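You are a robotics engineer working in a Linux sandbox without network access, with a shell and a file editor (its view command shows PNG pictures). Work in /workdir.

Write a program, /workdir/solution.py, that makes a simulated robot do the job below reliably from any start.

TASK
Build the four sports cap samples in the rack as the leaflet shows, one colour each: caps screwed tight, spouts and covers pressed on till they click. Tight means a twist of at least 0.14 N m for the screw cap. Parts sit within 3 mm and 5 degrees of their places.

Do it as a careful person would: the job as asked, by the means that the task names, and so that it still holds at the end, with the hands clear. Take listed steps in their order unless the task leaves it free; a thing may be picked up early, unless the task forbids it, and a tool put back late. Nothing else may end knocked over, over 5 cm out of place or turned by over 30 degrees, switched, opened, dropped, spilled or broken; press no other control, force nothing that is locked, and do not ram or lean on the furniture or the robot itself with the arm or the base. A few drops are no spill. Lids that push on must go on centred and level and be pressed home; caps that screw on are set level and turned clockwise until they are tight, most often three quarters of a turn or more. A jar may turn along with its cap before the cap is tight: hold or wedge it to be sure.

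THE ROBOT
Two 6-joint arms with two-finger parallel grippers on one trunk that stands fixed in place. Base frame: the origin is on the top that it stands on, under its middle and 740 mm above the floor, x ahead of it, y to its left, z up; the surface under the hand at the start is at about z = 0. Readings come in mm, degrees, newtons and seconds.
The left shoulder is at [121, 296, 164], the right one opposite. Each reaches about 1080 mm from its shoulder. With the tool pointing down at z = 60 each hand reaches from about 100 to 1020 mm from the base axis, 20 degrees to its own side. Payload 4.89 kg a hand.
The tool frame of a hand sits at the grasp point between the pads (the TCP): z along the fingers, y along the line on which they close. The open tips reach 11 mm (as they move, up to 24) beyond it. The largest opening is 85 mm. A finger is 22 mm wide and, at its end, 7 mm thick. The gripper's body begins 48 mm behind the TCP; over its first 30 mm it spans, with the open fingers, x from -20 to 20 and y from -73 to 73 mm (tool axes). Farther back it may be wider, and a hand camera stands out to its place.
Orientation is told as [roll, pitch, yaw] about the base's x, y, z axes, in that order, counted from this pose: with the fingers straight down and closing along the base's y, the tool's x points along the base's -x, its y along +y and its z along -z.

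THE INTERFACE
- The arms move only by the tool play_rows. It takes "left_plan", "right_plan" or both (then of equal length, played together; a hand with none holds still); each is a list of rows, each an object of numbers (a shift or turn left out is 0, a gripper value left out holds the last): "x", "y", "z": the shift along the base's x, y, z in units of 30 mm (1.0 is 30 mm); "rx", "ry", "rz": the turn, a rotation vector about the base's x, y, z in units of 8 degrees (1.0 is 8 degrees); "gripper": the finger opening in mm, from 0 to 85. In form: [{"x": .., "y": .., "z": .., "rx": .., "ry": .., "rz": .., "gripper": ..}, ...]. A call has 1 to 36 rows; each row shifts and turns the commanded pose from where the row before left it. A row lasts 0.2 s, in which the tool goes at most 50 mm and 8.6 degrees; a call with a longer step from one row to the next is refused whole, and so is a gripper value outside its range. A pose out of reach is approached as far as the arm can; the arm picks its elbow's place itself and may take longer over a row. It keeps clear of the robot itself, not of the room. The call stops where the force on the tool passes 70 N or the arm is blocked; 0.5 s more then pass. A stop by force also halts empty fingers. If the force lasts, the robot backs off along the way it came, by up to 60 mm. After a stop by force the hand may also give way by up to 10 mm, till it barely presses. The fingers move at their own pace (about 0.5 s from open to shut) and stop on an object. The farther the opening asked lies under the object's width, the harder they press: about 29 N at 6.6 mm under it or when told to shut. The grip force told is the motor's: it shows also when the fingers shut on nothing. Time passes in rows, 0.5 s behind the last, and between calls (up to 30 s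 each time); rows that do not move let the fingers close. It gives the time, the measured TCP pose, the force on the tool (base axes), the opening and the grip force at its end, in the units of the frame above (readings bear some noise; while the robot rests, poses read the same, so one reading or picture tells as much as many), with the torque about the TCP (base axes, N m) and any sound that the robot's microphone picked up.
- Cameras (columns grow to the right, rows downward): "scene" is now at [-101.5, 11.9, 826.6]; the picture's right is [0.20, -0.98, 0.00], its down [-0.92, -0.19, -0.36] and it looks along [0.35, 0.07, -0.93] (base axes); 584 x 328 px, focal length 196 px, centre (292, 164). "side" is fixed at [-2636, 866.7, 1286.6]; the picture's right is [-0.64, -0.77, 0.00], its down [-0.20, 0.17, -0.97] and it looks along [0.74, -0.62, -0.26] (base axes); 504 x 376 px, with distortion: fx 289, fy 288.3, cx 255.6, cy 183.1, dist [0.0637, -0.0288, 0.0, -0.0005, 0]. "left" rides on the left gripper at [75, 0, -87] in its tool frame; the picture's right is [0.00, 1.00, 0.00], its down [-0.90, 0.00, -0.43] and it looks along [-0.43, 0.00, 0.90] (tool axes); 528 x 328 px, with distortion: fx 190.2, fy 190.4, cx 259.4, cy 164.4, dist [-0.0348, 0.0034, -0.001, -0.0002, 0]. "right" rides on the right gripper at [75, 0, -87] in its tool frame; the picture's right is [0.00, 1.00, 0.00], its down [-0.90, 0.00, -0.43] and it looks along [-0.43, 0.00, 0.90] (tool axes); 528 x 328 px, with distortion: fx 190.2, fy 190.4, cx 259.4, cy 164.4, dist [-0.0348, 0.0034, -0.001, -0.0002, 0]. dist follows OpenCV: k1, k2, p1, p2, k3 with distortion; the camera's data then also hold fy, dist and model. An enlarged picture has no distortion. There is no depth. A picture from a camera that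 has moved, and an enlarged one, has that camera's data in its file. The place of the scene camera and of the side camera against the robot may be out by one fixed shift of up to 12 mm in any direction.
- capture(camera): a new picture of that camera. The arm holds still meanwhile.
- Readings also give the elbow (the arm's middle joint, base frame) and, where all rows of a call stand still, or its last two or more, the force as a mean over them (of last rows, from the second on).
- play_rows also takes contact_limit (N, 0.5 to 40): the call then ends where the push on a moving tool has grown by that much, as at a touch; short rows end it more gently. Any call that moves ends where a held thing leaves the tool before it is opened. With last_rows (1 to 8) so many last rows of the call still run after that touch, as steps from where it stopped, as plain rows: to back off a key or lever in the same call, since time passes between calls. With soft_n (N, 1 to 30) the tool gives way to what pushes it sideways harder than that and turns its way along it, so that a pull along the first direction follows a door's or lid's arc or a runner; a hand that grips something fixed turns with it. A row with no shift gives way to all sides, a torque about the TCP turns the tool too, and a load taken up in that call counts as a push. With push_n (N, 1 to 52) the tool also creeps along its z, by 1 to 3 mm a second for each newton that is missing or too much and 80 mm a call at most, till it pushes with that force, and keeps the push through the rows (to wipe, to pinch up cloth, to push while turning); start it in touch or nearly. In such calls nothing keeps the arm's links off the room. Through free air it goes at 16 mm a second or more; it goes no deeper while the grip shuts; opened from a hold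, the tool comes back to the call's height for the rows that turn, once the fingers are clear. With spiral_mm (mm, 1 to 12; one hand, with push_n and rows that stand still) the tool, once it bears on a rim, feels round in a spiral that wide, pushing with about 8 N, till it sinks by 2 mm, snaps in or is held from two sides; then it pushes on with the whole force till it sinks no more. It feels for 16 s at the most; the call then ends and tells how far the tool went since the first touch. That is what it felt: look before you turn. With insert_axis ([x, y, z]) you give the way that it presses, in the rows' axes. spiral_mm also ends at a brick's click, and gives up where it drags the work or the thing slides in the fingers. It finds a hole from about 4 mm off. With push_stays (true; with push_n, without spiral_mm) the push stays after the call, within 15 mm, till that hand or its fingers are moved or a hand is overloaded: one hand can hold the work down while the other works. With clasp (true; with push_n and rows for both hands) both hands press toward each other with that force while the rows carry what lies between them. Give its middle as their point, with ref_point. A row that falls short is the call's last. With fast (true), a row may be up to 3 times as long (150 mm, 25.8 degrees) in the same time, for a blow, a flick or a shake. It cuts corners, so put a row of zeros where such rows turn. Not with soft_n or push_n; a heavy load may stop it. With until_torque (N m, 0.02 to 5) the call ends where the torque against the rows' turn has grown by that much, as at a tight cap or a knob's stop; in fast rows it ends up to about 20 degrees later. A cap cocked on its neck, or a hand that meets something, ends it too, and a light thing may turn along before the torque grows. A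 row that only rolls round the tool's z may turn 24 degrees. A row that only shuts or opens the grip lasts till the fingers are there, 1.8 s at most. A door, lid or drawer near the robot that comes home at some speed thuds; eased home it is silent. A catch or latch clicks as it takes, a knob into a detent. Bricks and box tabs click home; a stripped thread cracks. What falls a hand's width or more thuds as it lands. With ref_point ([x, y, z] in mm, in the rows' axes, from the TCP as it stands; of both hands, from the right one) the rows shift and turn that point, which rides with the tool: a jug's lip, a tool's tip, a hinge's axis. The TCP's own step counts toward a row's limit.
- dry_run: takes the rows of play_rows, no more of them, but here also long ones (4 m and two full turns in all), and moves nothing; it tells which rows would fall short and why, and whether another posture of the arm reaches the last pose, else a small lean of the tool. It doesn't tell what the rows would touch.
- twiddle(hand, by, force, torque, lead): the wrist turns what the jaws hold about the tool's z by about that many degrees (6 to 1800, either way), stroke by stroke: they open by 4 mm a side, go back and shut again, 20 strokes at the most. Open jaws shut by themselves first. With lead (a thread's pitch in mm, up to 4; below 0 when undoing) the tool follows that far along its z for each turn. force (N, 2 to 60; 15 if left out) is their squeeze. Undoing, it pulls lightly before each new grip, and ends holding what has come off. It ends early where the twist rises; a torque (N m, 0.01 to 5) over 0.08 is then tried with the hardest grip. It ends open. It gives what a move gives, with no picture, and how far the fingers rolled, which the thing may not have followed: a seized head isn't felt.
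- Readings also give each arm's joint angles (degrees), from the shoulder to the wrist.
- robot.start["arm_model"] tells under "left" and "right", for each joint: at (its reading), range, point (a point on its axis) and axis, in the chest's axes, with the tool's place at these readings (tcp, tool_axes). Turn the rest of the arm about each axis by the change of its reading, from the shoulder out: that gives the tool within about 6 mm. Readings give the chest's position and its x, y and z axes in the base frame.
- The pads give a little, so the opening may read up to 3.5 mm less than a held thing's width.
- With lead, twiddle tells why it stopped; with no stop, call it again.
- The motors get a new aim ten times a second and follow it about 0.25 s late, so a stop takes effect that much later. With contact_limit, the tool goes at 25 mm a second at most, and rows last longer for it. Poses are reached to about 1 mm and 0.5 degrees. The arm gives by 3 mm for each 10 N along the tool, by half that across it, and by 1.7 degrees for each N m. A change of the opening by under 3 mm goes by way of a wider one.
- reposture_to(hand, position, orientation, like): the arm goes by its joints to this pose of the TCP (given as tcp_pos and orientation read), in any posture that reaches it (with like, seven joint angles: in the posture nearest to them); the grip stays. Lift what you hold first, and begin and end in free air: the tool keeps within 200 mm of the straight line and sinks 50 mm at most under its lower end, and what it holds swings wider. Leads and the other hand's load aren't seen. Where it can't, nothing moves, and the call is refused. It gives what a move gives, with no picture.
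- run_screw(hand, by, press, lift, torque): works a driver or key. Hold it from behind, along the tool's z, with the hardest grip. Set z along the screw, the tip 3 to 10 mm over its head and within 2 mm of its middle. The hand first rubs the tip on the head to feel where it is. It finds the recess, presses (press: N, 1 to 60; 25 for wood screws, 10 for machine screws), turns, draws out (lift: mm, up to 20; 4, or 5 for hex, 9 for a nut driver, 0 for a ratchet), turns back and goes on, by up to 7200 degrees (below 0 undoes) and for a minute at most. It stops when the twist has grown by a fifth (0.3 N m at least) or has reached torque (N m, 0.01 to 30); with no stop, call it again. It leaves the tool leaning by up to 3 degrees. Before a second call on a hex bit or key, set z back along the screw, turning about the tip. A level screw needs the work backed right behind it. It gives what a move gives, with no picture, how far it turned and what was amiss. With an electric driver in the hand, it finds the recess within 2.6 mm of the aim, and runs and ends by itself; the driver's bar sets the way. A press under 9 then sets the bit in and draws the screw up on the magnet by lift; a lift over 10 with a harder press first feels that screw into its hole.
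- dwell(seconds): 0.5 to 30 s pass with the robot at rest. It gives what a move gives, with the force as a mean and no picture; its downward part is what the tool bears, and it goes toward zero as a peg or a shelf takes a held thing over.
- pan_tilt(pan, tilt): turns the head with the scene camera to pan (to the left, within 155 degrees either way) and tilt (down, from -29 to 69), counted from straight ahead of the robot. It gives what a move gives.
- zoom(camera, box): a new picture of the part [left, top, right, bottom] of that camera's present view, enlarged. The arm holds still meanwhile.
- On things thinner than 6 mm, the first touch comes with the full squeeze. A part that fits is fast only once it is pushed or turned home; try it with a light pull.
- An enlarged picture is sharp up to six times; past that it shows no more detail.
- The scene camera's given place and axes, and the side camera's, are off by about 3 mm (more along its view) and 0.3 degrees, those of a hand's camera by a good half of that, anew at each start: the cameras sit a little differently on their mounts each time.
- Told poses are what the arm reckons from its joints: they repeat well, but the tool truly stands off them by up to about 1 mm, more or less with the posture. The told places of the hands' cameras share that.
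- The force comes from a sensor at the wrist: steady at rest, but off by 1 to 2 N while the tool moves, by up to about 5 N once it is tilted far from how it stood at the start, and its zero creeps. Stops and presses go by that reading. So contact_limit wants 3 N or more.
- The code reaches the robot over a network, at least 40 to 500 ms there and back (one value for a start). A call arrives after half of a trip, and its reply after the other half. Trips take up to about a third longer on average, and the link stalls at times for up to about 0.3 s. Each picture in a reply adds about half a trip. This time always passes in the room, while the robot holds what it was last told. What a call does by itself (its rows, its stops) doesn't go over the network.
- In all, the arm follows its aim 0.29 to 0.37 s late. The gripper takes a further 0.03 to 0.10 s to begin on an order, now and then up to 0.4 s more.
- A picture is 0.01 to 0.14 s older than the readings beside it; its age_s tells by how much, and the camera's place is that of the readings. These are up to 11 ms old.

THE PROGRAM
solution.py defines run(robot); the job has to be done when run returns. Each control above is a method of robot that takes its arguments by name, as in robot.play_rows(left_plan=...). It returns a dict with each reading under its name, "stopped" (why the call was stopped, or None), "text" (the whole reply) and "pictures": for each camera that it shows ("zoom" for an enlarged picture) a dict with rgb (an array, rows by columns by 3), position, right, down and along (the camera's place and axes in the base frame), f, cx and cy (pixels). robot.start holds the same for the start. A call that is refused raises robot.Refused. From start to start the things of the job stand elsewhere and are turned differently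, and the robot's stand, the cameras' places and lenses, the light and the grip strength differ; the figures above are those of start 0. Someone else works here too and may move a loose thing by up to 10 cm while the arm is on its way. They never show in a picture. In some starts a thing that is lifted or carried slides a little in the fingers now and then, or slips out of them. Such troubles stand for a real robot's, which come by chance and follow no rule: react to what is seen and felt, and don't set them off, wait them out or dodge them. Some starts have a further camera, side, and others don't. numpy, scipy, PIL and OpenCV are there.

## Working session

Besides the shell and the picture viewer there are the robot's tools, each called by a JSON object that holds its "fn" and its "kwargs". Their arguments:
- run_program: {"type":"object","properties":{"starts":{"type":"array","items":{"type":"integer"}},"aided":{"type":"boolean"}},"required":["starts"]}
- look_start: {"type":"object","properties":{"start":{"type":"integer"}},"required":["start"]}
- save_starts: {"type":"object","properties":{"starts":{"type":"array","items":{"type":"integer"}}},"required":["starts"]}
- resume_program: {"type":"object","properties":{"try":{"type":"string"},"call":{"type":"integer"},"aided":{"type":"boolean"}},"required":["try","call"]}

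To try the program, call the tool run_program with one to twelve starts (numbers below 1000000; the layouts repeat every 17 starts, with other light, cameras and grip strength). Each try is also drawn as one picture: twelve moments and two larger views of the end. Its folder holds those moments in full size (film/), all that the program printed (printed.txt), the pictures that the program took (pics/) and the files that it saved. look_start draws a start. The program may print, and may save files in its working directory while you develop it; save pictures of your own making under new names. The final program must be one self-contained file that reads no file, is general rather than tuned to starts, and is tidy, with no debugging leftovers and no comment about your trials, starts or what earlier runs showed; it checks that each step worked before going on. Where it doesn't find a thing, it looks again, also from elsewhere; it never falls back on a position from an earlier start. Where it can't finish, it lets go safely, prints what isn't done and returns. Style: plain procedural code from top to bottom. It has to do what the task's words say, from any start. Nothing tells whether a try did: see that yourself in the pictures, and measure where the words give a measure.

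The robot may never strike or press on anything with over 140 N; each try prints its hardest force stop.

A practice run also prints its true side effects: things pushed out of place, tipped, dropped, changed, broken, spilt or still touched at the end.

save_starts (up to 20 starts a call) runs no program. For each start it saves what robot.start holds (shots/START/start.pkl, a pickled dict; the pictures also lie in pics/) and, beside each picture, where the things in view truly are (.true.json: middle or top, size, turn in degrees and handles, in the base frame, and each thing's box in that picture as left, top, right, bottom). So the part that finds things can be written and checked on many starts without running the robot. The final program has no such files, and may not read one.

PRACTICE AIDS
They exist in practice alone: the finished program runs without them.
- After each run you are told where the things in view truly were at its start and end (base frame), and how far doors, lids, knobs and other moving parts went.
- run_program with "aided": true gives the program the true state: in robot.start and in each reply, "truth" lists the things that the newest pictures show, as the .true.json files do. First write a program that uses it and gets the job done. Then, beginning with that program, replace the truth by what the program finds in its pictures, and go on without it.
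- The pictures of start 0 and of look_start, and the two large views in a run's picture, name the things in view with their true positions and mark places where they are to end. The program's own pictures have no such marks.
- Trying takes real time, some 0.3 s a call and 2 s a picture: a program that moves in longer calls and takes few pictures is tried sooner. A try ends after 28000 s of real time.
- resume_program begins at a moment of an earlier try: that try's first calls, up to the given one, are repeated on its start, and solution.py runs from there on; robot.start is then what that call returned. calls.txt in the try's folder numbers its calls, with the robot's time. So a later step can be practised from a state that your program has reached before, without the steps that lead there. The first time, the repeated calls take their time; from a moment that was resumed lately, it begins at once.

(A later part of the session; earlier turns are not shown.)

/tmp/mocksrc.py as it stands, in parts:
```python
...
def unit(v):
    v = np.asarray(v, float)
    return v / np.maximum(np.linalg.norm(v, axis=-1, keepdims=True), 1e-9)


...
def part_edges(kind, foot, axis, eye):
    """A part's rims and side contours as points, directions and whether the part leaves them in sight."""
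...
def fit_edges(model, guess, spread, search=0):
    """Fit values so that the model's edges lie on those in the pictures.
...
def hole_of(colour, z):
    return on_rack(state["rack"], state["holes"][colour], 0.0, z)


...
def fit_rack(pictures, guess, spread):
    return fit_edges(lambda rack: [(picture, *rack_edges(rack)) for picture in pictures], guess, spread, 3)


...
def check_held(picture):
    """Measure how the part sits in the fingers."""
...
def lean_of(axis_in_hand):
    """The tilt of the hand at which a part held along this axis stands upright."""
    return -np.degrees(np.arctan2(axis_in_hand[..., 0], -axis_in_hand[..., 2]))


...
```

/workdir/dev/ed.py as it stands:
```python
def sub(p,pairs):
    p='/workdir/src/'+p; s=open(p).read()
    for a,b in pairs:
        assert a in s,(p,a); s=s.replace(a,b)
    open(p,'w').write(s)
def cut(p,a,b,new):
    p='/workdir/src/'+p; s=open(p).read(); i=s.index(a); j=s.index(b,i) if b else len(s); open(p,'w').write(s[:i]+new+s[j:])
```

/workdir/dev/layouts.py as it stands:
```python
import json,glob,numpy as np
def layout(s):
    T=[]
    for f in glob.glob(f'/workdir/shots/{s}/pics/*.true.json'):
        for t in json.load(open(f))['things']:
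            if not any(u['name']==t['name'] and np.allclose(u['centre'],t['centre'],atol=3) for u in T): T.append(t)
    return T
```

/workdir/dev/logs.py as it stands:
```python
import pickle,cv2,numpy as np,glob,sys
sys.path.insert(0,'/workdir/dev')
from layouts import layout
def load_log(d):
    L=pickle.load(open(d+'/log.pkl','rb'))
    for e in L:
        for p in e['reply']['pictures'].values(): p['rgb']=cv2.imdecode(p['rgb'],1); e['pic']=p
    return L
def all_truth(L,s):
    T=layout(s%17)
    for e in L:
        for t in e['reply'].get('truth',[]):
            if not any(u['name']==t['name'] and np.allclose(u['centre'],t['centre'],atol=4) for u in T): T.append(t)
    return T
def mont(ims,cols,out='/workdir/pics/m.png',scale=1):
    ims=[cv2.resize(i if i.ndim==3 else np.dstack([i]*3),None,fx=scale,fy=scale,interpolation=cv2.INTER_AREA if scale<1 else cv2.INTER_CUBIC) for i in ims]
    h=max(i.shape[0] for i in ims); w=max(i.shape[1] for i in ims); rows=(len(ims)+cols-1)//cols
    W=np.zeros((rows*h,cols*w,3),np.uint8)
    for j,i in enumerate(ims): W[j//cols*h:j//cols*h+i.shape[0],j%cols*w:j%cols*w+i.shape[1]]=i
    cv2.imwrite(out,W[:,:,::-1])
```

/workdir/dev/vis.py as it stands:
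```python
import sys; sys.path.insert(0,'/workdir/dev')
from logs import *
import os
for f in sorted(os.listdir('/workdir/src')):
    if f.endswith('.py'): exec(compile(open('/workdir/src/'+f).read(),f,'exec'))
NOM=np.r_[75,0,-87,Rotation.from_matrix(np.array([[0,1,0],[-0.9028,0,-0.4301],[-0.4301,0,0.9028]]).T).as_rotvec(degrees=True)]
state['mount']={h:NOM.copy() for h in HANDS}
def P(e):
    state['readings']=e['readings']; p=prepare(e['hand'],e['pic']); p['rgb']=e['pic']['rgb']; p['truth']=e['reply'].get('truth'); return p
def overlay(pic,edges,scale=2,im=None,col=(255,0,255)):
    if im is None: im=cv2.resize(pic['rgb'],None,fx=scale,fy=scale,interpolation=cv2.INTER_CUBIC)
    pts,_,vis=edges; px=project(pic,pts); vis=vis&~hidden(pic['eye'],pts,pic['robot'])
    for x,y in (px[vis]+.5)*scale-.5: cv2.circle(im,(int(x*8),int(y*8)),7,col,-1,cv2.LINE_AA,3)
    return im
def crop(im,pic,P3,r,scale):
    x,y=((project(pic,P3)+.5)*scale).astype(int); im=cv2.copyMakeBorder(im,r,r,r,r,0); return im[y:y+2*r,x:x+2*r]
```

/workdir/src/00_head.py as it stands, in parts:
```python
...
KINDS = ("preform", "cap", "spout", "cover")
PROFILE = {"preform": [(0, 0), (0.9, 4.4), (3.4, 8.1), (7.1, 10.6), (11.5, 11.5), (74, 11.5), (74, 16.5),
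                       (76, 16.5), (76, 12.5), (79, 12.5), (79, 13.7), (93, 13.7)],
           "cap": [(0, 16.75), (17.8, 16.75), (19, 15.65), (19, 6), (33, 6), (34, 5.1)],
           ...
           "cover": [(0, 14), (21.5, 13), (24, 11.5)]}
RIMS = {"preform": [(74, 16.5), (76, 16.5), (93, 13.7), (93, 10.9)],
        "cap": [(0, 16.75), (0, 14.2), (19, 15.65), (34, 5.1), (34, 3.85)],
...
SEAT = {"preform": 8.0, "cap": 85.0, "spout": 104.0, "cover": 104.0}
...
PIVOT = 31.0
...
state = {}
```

```bash
cd /workdir/dev && export OMP_NUM_THREADS=1 && python3 -c "
from logs import *
L=load_log('/workdir/runs/027_start1')
for e in L:
    if e['note'] and e['note'][1]=='cap' and e['tag'][2] in('line_up','mount'):
        st=e['state']; r=st['rack']; x=st['holes'][e['note'][0]]; h=r[:2]+x*np.array([np.cos(np.radians(r[2])),np.sin(np.radians(r[2]))])
        T=[t for t in e['reply']['truth'] if t['name'] in('preform','screw cap') and np.hypot(*(np.array(t['centre'][:2])-h))<25]
        print(e['note'],e['tag'][2],[(t['name'],t['centre'][2],t['yaw'],t['tilt'],t['foot_top_z']) for t in T], 'hand yaw',e['readings'][e['hand']+'_orientation'][2])
"; grep -E "wedge|== .* cap|foot 8|foot 9" /workdir/runs/027_start1/printed.txt | cut -c1-230; sed -n 1,30p e17.py; ls /workdir/runs/027_start1
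```

```text
('grey', 'cap') line_up [('preform', 55.0, -73.0, 0, [8.0, 101.0]), ('screw cap', 172.0, 123.0, 1, [155.0, 189.0])] hand yaw 113.3
('grey', 'cap') line_up [('preform', 55.0, -73.0, 0, [8.0, 101.0]), ('screw cap', 172.0, 122.0, 1, [155.0, 189.0])] hand yaw 112.8
('grey', 'cap') mount [('preform', 55.0, -72.0, 0, [8.0, 101.0]), ('screw cap', 102.0, -137.0, 0, [85.0, 119.0])] hand yaw -179.8
('red', 'cap') line_up [('preform', 55.0, 143.0, 0, [8.0, 101.0]), ('screw cap', 171.0, -138.0, 1, [154.0, 189.0])] hand yaw 133.2
('red', 'cap') mount [('preform', 55.0, 147.0, 0, [8.0, 101.0]), ('screw cap', 102.0, -39.0, 0, [85.0, 119.0])] hand yaw -158.2
('blue', 'cap') line_up [('preform', 55.0, 130.0, 0, [8.0, 101.0]), ('screw cap', 172.0, -142.0, 1, [155.0, 189.0])] hand yaw 123.1
('blue', 'cap') mount [('preform', 55.0, 88.0, 0, [8.0, 101.0]), ('screw cap', 102.0, -85.0, 0, [85.0, 119.0])] hand yaw 110.9
('yellow', 'cap') line_up [('preform', 55.0, 142.0, 0, [8.0, 101.0]), ('screw cap', 171.0, -88.0, 0, [154.0, 188.0])] hand yaw 133.1
('yellow', 'cap') mount [('preform', 55.0, 147.0, 0, [8.0, 101.0]), ('screw cap', 102.0, 15.0, 0, [85.0, 119.0])] hand yaw -148.8
== grey cap 284.9
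  settle [-0.13  0.33 -0.34] foot 98.4 stopped in row 8 (left hand): the force on the tool changed by as much as was asked;  [-0.1 -0.2  0. ] 
  settle [ 0.2  -0.3  -0.17] foot 89.3 stopped in row 15 (left hand): the force on the tool changed by as much as was asked;  [-0.4 -0.1  1.4] 
  wedge [ 5.7 -1.4  7.3] [0.02 0.02 0.02] 330 j6 167.8 -> [ 4.3 -1.5  6.1] [-0.06  0.07  0.02] j6 -161.6 h 86.3 None
  wedge [-6.4  2.5 10.6] [ 0.1  -0.13  0.  ] 335 j6 164.0 -> [-3.6  0.1  1.4] [-0.02 -0.15 -0.04] j6 -134.1 h 83.9 stopped in row 16 (left hand): the torque grew by the amount asked; the commanded pose is now the measured one
== red cap 381.9
  settle [-0.32 -0.21 -0.61] foot 89.8 stopped in row 15 (left hand): the force on the tool changed by as much as was asked;  [0.  0.  1.9] 
  wedge [-4.   5.4  7.1] [ 0.28 -0.27  0.01] 340 j6 169.2 -> [-3.   4.8  6.3] [ 0.27 -0.17 -0.01] j6 -166.8 h 86.0 None
  wedge [ 4.3 -0.5  7.8] [-0.03  0.08  0.02] 335 j6 166.7 -> [ 2.6 -0.7  1.4] [ 0.05  0.02 -0.07] j6 -119.0 h 83.3 stopped in row 14 (left hand): the torque grew by the amount asked; the commanded pose is now the measured one
== blue cap 470.0
  settle [ 0.64 -0.13 -0.46] foot 89.2 stopped in row 16 (left hand): the force on the tool changed by as much as was asked;  [0.  0.3 1.2] 
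  wedge [-3.5  4.3  6.9] [ 0.22 -0.29 -0.01] 330 j6 162.9 -> [-3.9  3.6  5.2] [ 0.16 -0.09  0.02] j6 -167.3 h 85.3 None
  wedge [-5.2  3.4  7.7] [ 0.11 -0.19 -0.08] 340 j6 167.9 -> [-4.4  1.2  2.7] [-0.01 -0.12  0.02] j6 -168.2 h 82.1 None
  wedge [ 4.8 -2.   0.8] [ 0.04  0.13 -0.05] 335 j6 167.2 -> [1.2 0.  0.8] [-0.04  0.08 -0.13] j6 156.2 h 82.7 stopped in row 4 (left hand): the torque grew by the amount asked; the commanded pose is now the measured one
== yellow cap 570.9
  settle [ 0.63  0.15 -0.54] foot 89.3 stopped in row 16 (left hand): the force on the tool changed by as much as was asked;  [-0.6 -0.2  1.6] 
  wedge [-4.3  2.6  6.7] [ 0.12 -0.23  0.01] 335 j6 165.2 -> [-3.9  3.1  7.6] [ 0.25 -0.21 -0.01] j6 -164.4 h 86.1 None
  wedge [-7.1  0.5  9.2] [ 0.03 -0.09  0.01] 340 j6 170.0 -> [-3.3 -0.8  0.9] [ 0.05 -0.27 -0.1 ] j6 -116.7 h 83.8 stopped in row 14 (left hand): the torque grew by the amount asked; the commanded pose is now the measured one
def wrench():
    return np.r_[reading(h,'ft_force'),reading(h,'ft_torque')]
def wedge_test(dirn,M,Fd,extra=0.0):
    print('=== wedge',dirn,M,Fd,extra)
    settle_at(h,H+[0,0,111],tool_axes(90)); set_grip(h,0); order('dwell',seconds=0.5); zero=wrench()
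    d=heading(dirn); ax=np.cross(UP,d); piv=H+[0,0,31]; p0,A0=aim_of(h); th=0; dz=0; turn=0
    def go():
        R=rot(ax,th); must(slide(h,piv+R@(p0-[0,0,dz]-piv),rot(ax,extra*min(1,th/3))@R@rot(UP,-turn)@A0,rest=1))
        w=wrench()-zero; m=-(w[3:]+np.cross([0,0,.08],w[:3]))@ax; return m,w
    th=2.; m,w=go()
    for k in range(8):
        if abs(m-M)<0.08 and abs(w[2]-Fd)<3: break
        th+=np.clip((M-m)*1.5,-.7,.7); dz+=np.clip((Fd-w[2])*.25,-2,2); m,w=go(); print('   th %.2f dz %.1f m %.2f'%(th,dz,m),w.round(2))
    for k in range(7):
        turn+=14; th+=np.clip((M-m)*1.0,-.4,.4); dz+=np.clip((Fd-w[2])*.2,-2,2); m,w=go(); print('   turn %d th %.2f m %.2f'%(turn,th,m),w.round(2),end=' '); 
        T=order('capture',camera='left')['truth']; near=lambda n:[t for t in T if t['name']==n and np.hypot(t['centre'][0]-300,t['centre'][1]-20)<40]
        c,p,kk=near('screw cap')[0],near('preform')[0],near('sample rack')[0]; print('rel',(c['yaw']-p['yaw'])%360,'pre',p['yaw'],p['tilt'],'rack',kk['centre'],kk['yaw'],kk['tilt'])
    th=0;dz=0;go(); rel('end'); set_grip(h,45); rel('open')
def run(robot):
    begin(robot)
    for a in ((90,.5,0),(-90,.8,0),(90,.8,8,1.),(0,.5,8)):
        wedge_test(*a); reset(); set_grip('left',40)
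calls.txt
film
film.png
log.pkl
pics
printed.txt
solution.py
```

```bash
cd /workdir && export OMP_NUM_THREADS=1 OPENBLAS_NUM_THREADS=1
cd dev && python3 - <<'E'
from ed import *
sub('00_head.py',[('''[(0, 0), (0.9, 4.4), (3.4, 8.1), (7.1, 10.6), (11.5, 11.5), (74, 11.5), (74, 16.5),
                       (76, 16.5), (76, 12.5), (79, 12.5), (79, 13.7), (93, 13.7)],''','''[(0, 0), (0.9, 4.3), (3.3, 8), (7, 10.4), (11.3, 11.25), (74, 11.25), (74, 16.5),
                       (76, 16.5), (76, 12.5), (79, 12.5), (80, 13.6), (90, 13.6), (93, 12.3)],'''),
('(93, 13.7), (93, 10.9)]','(93, 12.3), (93, 10.7)]')])
E
cat > t_ver.py <<'E'
from vis import *
def fit_sample3(picture, colour, kind, rise):
    pivot = hole_of(colour, PIVOT)
    def model(v):
        axis = unit(np.r_[v[:2], 70.0])
        points, directions, visible = part_edges(kind, pivot + (SEAT[kind]+v[2] - PIVOT) * axis, axis, picture["eye"])
        return [(picture, points, directions, visible & (points[:, 2] > 70))]
    v, met = fit_edges(model, np.zeros(3), (5.5, 5.5, rise), 3)
    return v, met
for s in (1,16,5):
    L=load_log(f'/workdir/runs/027_start{s}')
    for e in L:
        if e['tag'][2]=='mount':
            state.update(e['state']); p=P(e); c,k=e['note']; state['rack']=fit_rack([p],state['rack'],(6,6,2))[0]
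            out=[]
            for kk in KINDS:
                v,m=fit_sample3(p,c,kk,5); out.append(f"{'*' if kk==k else ' '}{kk} {v.round(1)} {m:.2f}")
            print(s,c,' | '.join(out))
# held fits from perturbed guesses
rng=np.random.default_rng(0)
for s in (1,16,5):
    L=load_log(f'/workdir/runs/027_start{s}'); seen=set()
    for e in L:
        if 'line_up' in e['tag'] and e['note'] not in seen and e['note'][1]=='preform':
            seen.add(e['note']); state.update(e['state']); p=P(e); print(s,e['note'],round(float(lean_of(state['held']['axis']))))
            for i in range(3): check_held(p)
E
python3 t_ver.py
```

```text
1 blue *preform [ 2.4 -0.5 -0.4] 0.82 |  cap [-6.5  0.1  4.6] 0.45 |  spout [-9.6 -1.4  0.9] 0.44 |  cover [-4.6 -1.6  2.7] 0.44
1 red *preform [-0.4 -0.4 -0.7] 0.85 |  cap [-3.7  1.6  4.2] 0.29 |  spout [-2.8 -2.4  2. ] 0.25 |  cover [-4.7  5.8  5.7] 0.36
1 yellow *preform [ 0.2 -0.3 -0.3] 0.81 |  cap [ 1.1 -5.4  3.6] 0.31 |  spout [-2.7 -7.   0.4] 0.30 |  cover [ 3.2 -6.1 -3.3] 0.33
1 grey *preform [ 0.2 -0.1 -0.5] 0.84 |  cap [ 5.  -6.6  1.7] 0.36 |  spout [ 8.2 -5.7 -2.1] 0.33 |  cover [ 4.  -1.6  3.2] 0.37
1 grey  preform [-0.  -0.   0.8] 0.32 | *cap [-0.3  0.  -0.9] 0.86 |  spout [ 6.6 -3.2  2.7] 0.23 |  cover [ 7.7  1.  -1.1] 0.45
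1 red  preform [-3.4 -0.4 -6.6] 0.32 | *cap [-0.3  0.1 -0.5] 0.83 |  spout [4.8 5.9 3.6] 0.34 |  cover [ 6.1  3.9 -3.5] 0.38
1 blue  preform [-0.1  0.6  1.2] 0.34 | *cap [-0.1  0.4 -0.5] 0.76 |  spout [ 5.4 -4.1  0.6] 0.28 |  cover [ 3.6 -6.9 -0.2] 0.43
1 yellow  preform [0.1 0.3 1.1] 0.34 | *cap [-0.1  0.2 -0.6] 0.84 |  spout [7.1 0.8 2.5] 0.27 |  cover [ 4.6  4.8 -9.7] 0.39
1 red  preform [-0.7 -1.2 -2.3] 0.36 |  cap [-0.4 -0.4 -0.8] 0.39 | *spout [-0.3 -0.2 -0.3] 0.77 |  cover [2.6 6.4 5.5] 0.40
1 grey  preform [ 0.1 -0.   0.9] 0.36 |  cap [ 0.4 -0.8 -3.1] 0.52 | *spout [0.  0.5 0.6] 0.76 |  cover [0.  6.2 0.6] 0.40
1 blue  preform [ 4.1 -4.5  7. ] 0.27 |  cap [ 0.   0.  -1.2] 0.40 | *spout [-0.3  0.3  0.3] 0.77 |  cover [-4.   1.2 -0.9] 0.34
1 yellow  preform [-0.3 -0.2  1.4] 0.39 |  cap [-0.3 -0.  -0.4] 0.38 | *spout [-0.   0.2  0.5] 0.79 |  cover [2.  4.9 1.3] 0.35
1 red  preform [-0.4  0.3  4. ] 0.38 |  cap [ 1.1 -1.8 -4.4] 0.39 |  spout [-2.7  6.5 -1.1] 0.32 | *cover [ 0.2 -0.5  0. ] 0.79
1 blue  preform [-0.6  1.4  3.8] 0.38 |  cap [ 0.3 -0.6 -3.5] 0.41 |  spout [-0.1  6.5  5.9] 0.29 | *cover [-0.2  0.6  0.1] 0.77
1 grey  preform [-0.7  0.2 -0.3] 0.35 |  cap [-0.2 -0.5 -1.7] 0.40 |  spout [ 1.7  4.8 -0.4] 0.28 | *cover [-0.3  0.1 -0.1] 0.85
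1 yellow  preform [ 0.7 -0.1 -0.3] 0.34 |  cap [-0.5 -1.  -3.6] 0.44 |  spout [ 4.8 -0.1 -1.8] 0.24 | *cover [0.3 0.  0.2] 0.86
16 blue *preform [-0.4  0.1  0.3] 0.81 |  cap [-2.4 -2.4 -9. ] 0.37 |  spout [4.  5.  3.3] 0.56 |  cover [ 3.1  5.  -8.6] 0.39
5 blue *preform [-0.5 -0.8 -0.5] 0.76 |  cap [-1.5 -2.5 -5.8] 0.36 |  spout [2.4 5.3 4.5] 0.62 |  cover [2.9 6.2 0. ] 0.44
1 ('blue', 'preform') 50
  held [-0.3   3.7   4.22 -0.44] 0.7
  held [-0.13  0.08  0.33 -0.05] 0.69
  held [-0.    0.    0.03 -0.01] 0.69
1 ('red', 'preform') 50
  held [-0.04  1.34  1.29 -0.41] 0.67
  held [-0.26  3.65 -3.23 -0.09] 0.62
  held [-0.03  0.05 -0.21 -0.  ] 0.62
1 ('yellow', 'preform') 50
  held [ 0.52 -0.26 -0.57 -0.66] 0.67
  held [ 0.01  0.   -0.02 -0.02] 0.67
  held [ 0.03 -0.02 -0.08  0.  ] 0.67
1 ('grey', 'preform') 50
  held [ 0.19  1.02  0.33 -0.43] 0.63
  held [-1.56  3.52  3.7  -0.08] 0.63
  held [ 0.59  0.97 -4.9  -0.05] 0.59
16 ('blue', 'preform') -50
  held [-0.2   1.11 -0.65 -0.26] 0.76
  held [-0.  0. -0. -0.] 0.76
  held [-0. -0. -0.  0.] 0.76
16 ('red', 'preform') 50
  held [-0.82  1.81  3.78 -0.02] 0.75
  held [-0.12  0.09  0.39  0.  ] 0.75
  held [-0.67  2.5   0.89  0.05] 0.67
5 ('blue', 'preform') -50
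  held [1.12 2.06 2.51 0.63] 0.55
  held [-1.84 -0.47 -2.69  0.  ] 0.78
  held [-0.01 -0.01 -0.02  0.  ] 0.78
5 ('red', 'preform') 50
  held [-0.84  1.64 -0.05  0.55] 0.68
  held [-0.37  0.34  0.98 -0.03] 0.69
  held [-0.12  0.11  0.58  0.  ] 0.69
```

```bash
cd /workdir && grep -E "^==|held|sample|after|rack " runs/027_start1/printed.txt | tr '\n' ' ' | sed 's/== /\n/g' | cut -c1-220; cat dev/mock.py dev/mockrun.py | head -150
```

```text
blue preform 69.6   held [-0.79  4.19  6.06 -0.47] 0.65   rack [-0.4  0.6  0.2] 1.0   rack [ 0.3  0.5 -0. ] 0.98   after [ 2.8 -0. ] 0.63 
red preform 154.3   held [ 0.06  1.11 -0.36 -0.22] 0.64   rack [-0.2 -0.5 -0.1] 0.97   rack [0.2 0.4 0.1] 0.98   after [0.3 0.6] 0.64 
yellow preform 198.9   held [ 0.04  0.18  0.44 -0.62] 0.72   rack [-0.3 -0.8 -0.1] 0.96   rack [-0.3 -0.2  0.3] 0.89   after [0.5 0.1] 0.59 
grey preform 242.0   held [ 0.17  0.96 -0.24 -0.3 ] 0.64   rack [ 1.4 -0.1 -0.1] 0.97   rack [-0.4  0.2  0.2] 0.63   after [-0.4 -0.3] 0.52 
grey cap 284.9   held [ 0.18 -0.23 -0.13 -0.79] 0.86   rack [ 0.3  0.2 -0.5] 1.0   sample [-0.3 -0.5] 0.63   held [-0.03 -0.04 -0.1   0.02] 0.84   rack [-0.2 -0.2 -0. ] 0.98   sample [-0.4 -0.3] 0.63   rack [0.8 1.1 0.7]
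red cap 381.9   held [ 0.69 -0.21 -0.76 -0.96] 0.77   rack [-1.3 -1.2 -0.6] 0.94   sample [0.3 0.8] 0.57   rack [-0.1  0.1  0.1] 0.96   after [-0.1  0.1] 0.82 
blue cap 470.0   held [ 0.09 -0.15 -0.1  -0.89] 0.79   rack [ 0.2 -0.2 -0.1] 0.94   sample [-0.7 -0.4] 0.59   rack [-0.1 -0.  -0.1] 0.71   after [0.  0.2] 0.75 
yellow cap 570.9   held [ 0.27  0.15 -0.28 -0.72] 0.93   rack [-0.3  0.3  0.1] 0.9   sample [0.5 0.4] 0.58   rack [ 0.4 -0.4  0.1] 0.94   after [0.2 0.4] 0.81 
red spout 652.5   held [ 0.64  0.31  0.26 -0.61] 0.93   rack [ 0.1  0.1 -0. ] 0.94   sample [-0.7  0.4] 0.68   rack [-0.1  0.1  0.1] 0.92   after [-0.3 -0.1] 0.79 
grey spout 693.5   held [ 0.56 -0.4   0.65 -0.64] 0.92   rack [-0.   0.1 -0. ] 0.96   sample [ 0.1 -0.1] 0.8   rack [-0.1 -0.3 -0. ] 0.86   after [0.  0.3] 0.73 
blue spout 733.4   held [ 0.81 -0.28  0.36 -0.62] 0.94   rack [ 0.2 -0.2  0.1] 0.84   sample [-0.8  0.4] 0.78   rack [-0.2  0.3  0. ] 0.93   after [-0.2  0.2] 0.76 
yellow spout 776.1   held [ 0.91 -0.16  0.29 -0.61] 0.97   rack [ 0.4 -0.1 -0.1] 0.98   sample [-0.1  0.5] 0.72   rack [-0.1  0.2 -0. ] 0.94   after [-0.1  0. ] 0.77 
red cover 815.9   held [ 0.38  0.02 -1.09 -0.6 ] 0.89   rack [-0.2 -0.5  0.1] 0.96   sample [-0.6 -0.2] 0.79   rack [ 0.   0.3 -0. ] 0.94   after [ 0.3 -0.4] 0.78 
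blue cover 857.5   held [ 0.38  0.11 -0.75 -0.58] 0.94   rack [0.2 0.3 0. ] 0.92   sample [-0.4  0.5] 0.75   rack [-0.2 -0.1  0. ] 0.9   after [-0.2  0.6] 0.77 
grey cover 900.6   held [ 0.16 -0.07 -0.44 -0.62] 0.89   rack [ 0.1  0.2 -0.1] 0.97   sample [0.1 0.2] 0.79   rack [-0.2 -0.2 -0. ] 0.88   after [-0.3  0.1] 0.85 
yellow cover 945.2   held [ 0.96 -0.17 -0.63 -0.83] 0.83   rack [ 0.4 -0.1  0.1] 1.0   sample [-0.1 -0.1] 0.77   rack [-0.1  0.  -0. ] 0.94   after [ 0.2 -0. ] 0.86 
import sys,pickle,runpy,time,numpy as np
sys.path.insert(0,'/workdir/dev')
from layouts import layout
from scipy.spatial.transform import Rotation
class Mock:
    class Refused(Exception): pass
    def __init__(s,n,G):
        s.G=G; s.start=pickle.load(open(f'/workdir/shots/{n}/start.pkl','rb')); s.r=dict(s.start); s.T=layout(n); s.start['truth']=s.T; s.calls=0; s.pics=0
        s.q={h:np.delete(s.r[h+'_joint angles'],2) for h in('left','right')}
        s.p={h:(G['forward'](h,s.q[h])['tcp'][0],G['forward'](h,s.q[h])['axes'][0]) for h in s.q}
    def reply(s,**k):
        r=dict(s.r,stopped=None,truth=s.T,pictures={},**k); s.calls+=1
        for h in s.q:
            r[h+'_tcp_pos']=s.p[h][0].tolist(); r[h+'_orientation']=Rotation.from_matrix(s.p[h][1]@s.G['FINGERS_DOWN']).as_euler('xyz',degrees=True).tolist(); r[h+'_joint angles']=np.insert(s.q[h],2,0).tolist()
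        return r
    def play_rows(s,left_plan=None,right_plan=None,**k):
        for h,plan in(('left',left_plan),('right',right_plan)):
            for row in plan or []:
                d=np.array([row.get(a,0) for a in 'xyz'])*30; w=np.array([row.get('r'+a,0) for a in 'xyz'])*8
                roll=np.linalg.norm(np.cross(w,s.p[h][1][:,2]))<.5
                if np.linalg.norm(d)>50 or np.linalg.norm(w)>(24 if roll else 8.6): raise s.Refused(f'long row {d} {w}')
                p=(s.p[h][0]+d,Rotation.from_rotvec(w,degrees=True).as_matrix()@s.p[h][1])
                s.G['WRIST_BEND']-=11; q=s.G['inverse'](h,*p,np.sign(s.q[h][4]))[0]; s.G['WRIST_BEND']+=11
                if not np.isfinite(q).all() or np.abs(q-s.q[h]).max()>60: print('MOCK jump',h,s.q[h].round(),q.round()); return s.reply(**{'hand out of reach':1})
                s.p[h]=p; s.q[h]=q; s.r['clock']+=.2 if 'contact_limit' not in k else max(.2,np.linalg.norm(d)/25)
                if 'gripper' in row: s.r[h+'_opening']=max(row['gripper'],getattr(s,'width',0))
        s.r['clock']+=.8
        return s.reply()
    def reposture_to(s,hand,position,orientation,like):
        s.q[hand]=np.delete(like,2); f=s.G['forward'](hand,s.q[hand]); s.p[hand]=(f['tcp'][0],f['axes'][0]); s.r['clock']+=1.5; return s.reply()
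    def zoom(s,camera,box):
        s.pics+=1; r=s.reply(); r['pictures']={'zoom':dict(s.start['pictures'][camera])}; return r
    def dwell(s,seconds): s.r['clock']+=seconds; return s.reply()
if __name__=='__main__':
    for n in sys.argv[2:]:
        G={}; exec(compile(open(sys.argv[1]).read(),sys.argv[1],'exec'),G); G['dump']=lambda:None
        m=Mock(int(n),G); t=time.time(); G['run'](m); print('== start',n,'clock %.0f calls %d pics %d cpu %.0f'%(m.r['clock'],m.calls,m.pics,time.time()-t),flush=True)
import sys,time,glob,io,contextlib
sys.path.insert(0,'/workdir/dev')
from mock import *
from logs import load_log,all_truth
import os
NM={'screw cap':'cap','spout':'spout','dust cover':'cover'}
def full_layout(n):
    f=f'/workdir/dev/layout_{n%17}.json'
    if os.path.exists(f): import json; return json.load(open(f))
    return all_truth(load_log(f'/workdir/runs/026_start{n}'),n) if os.path.exists(f'/workdir/runs/026_start{n}') else layout(n)
def go(n,verbose=False):
    G={}; src='\n\n'.join(open(f).read() for f in sorted(glob.glob('/workdir/src/*.py')))
    src=''.join(l for l in src.splitlines(True) if not l.rstrip().endswith('#DEV')); open('/tmp/mocksrc.py','w').write(src)
    exec(compile(src,'/tmp/mocksrc.py','exec'),G); m=Mock(n,G); T=full_layout(n); S=G['state']; UP=G['UP']; ev=[]
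    def survey():
        for h,x,y,yaw in G['SURVEYS'][0][-1:]: G['go_to'](h,G['inverse'](h,[x,y,400],G['tool_axes'](yaw),1)[0],85)
        L=([t for t in T if t['name']=='leaflet']+[dict(yaw=-90,centre=[560,100,0])])[0]; A=G['rot'](UP,L['yaw']+90)@G['rot']([0,1,0],27)
        S['boxes']['leaflet']=(np.r_[L['centre'][:2],0]-96.5*G['heading'](L['yaw']+90)+A@(G['LEAFLET_SIZE']*[.45,0,.5]),A,G['LEAFLET_SIZE']/2)
        K=[t for t in T if t['name']=='sample rack'][0]; G['set_rack'](np.array([*K['centre'][:2],K['yaw']])); S['holes']=dict(zip(G['COLOURS'],G['HOLES']))
        P=[t for t in T if t['name']=='preform']; S['slots']=dict(zip(('blue','yellow','grey','red'),G['SLOTS']))
        G['set_cradle'](np.array([*np.mean([t['centre'] for t in P],0)[:2],P[0]['yaw']]))
        for name,k in NM.items():
            for c,t in zip(G['COLOURS'],[t for t in T if t['name']==name]): S['loose'][c,k]=(np.r_[t['centre'][:2],0.],UP)
    def locate(h,c,k): m.width=G['GRIP_WIDTH'][k]; return S['loose'][c,k]
    _build=G['build']
    def build(c,k):
        if (c,k) not in S['loose']: ev.append('?'); return True
        S['turned']=0; t=m.r['clock']; r=_build(c,k); return r
    _follow=G['follow']
    def follow(h,poses,grip=None,**o):
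        r=_follow(h,poses,grip,**o)
        if 'contact_limit' in o: S['sounds']='snap'
        if 'until_torque' in o:
            S['turned']+=6*len(poses); ev.append(str(6*len(poses)))
            if S['turned']>650: return 'torque'
        return r
    _mount=G['mount']; _sd=G['set_down']
    def mount(h,c,k): ev.append(h[0].upper()+('' if G['joints_of'](h)[4]>0 else '-')); _mount(h,c,k); ev[-1]+=('' if G['joints_of'](h)[4]>0 else '~')
    def set_down(h): ev.append('(move %s %s)'%(h,S['held']['kind'])); _sd(h)
    G.update(survey=survey,locate=locate,build=build,follow=follow,mount=mount,set_down=set_down,look=lambda *a:dict(robot=(np.zeros((0,3)),np.zeros(0))),check_held=lambda p:1,check_rack=lambda p:None,fit_sample=lambda *a:(UP,1),calibrate=lambda h:None)
    t=time.time(); G['run'](m); print('start',n,'clock %.0f calls %d cpu %.0f'%(m.r['clock'],m.calls,time.time()-t),' '.join(ev),flush=True)
for n in sys.argv[1:]: go(int(n))
```

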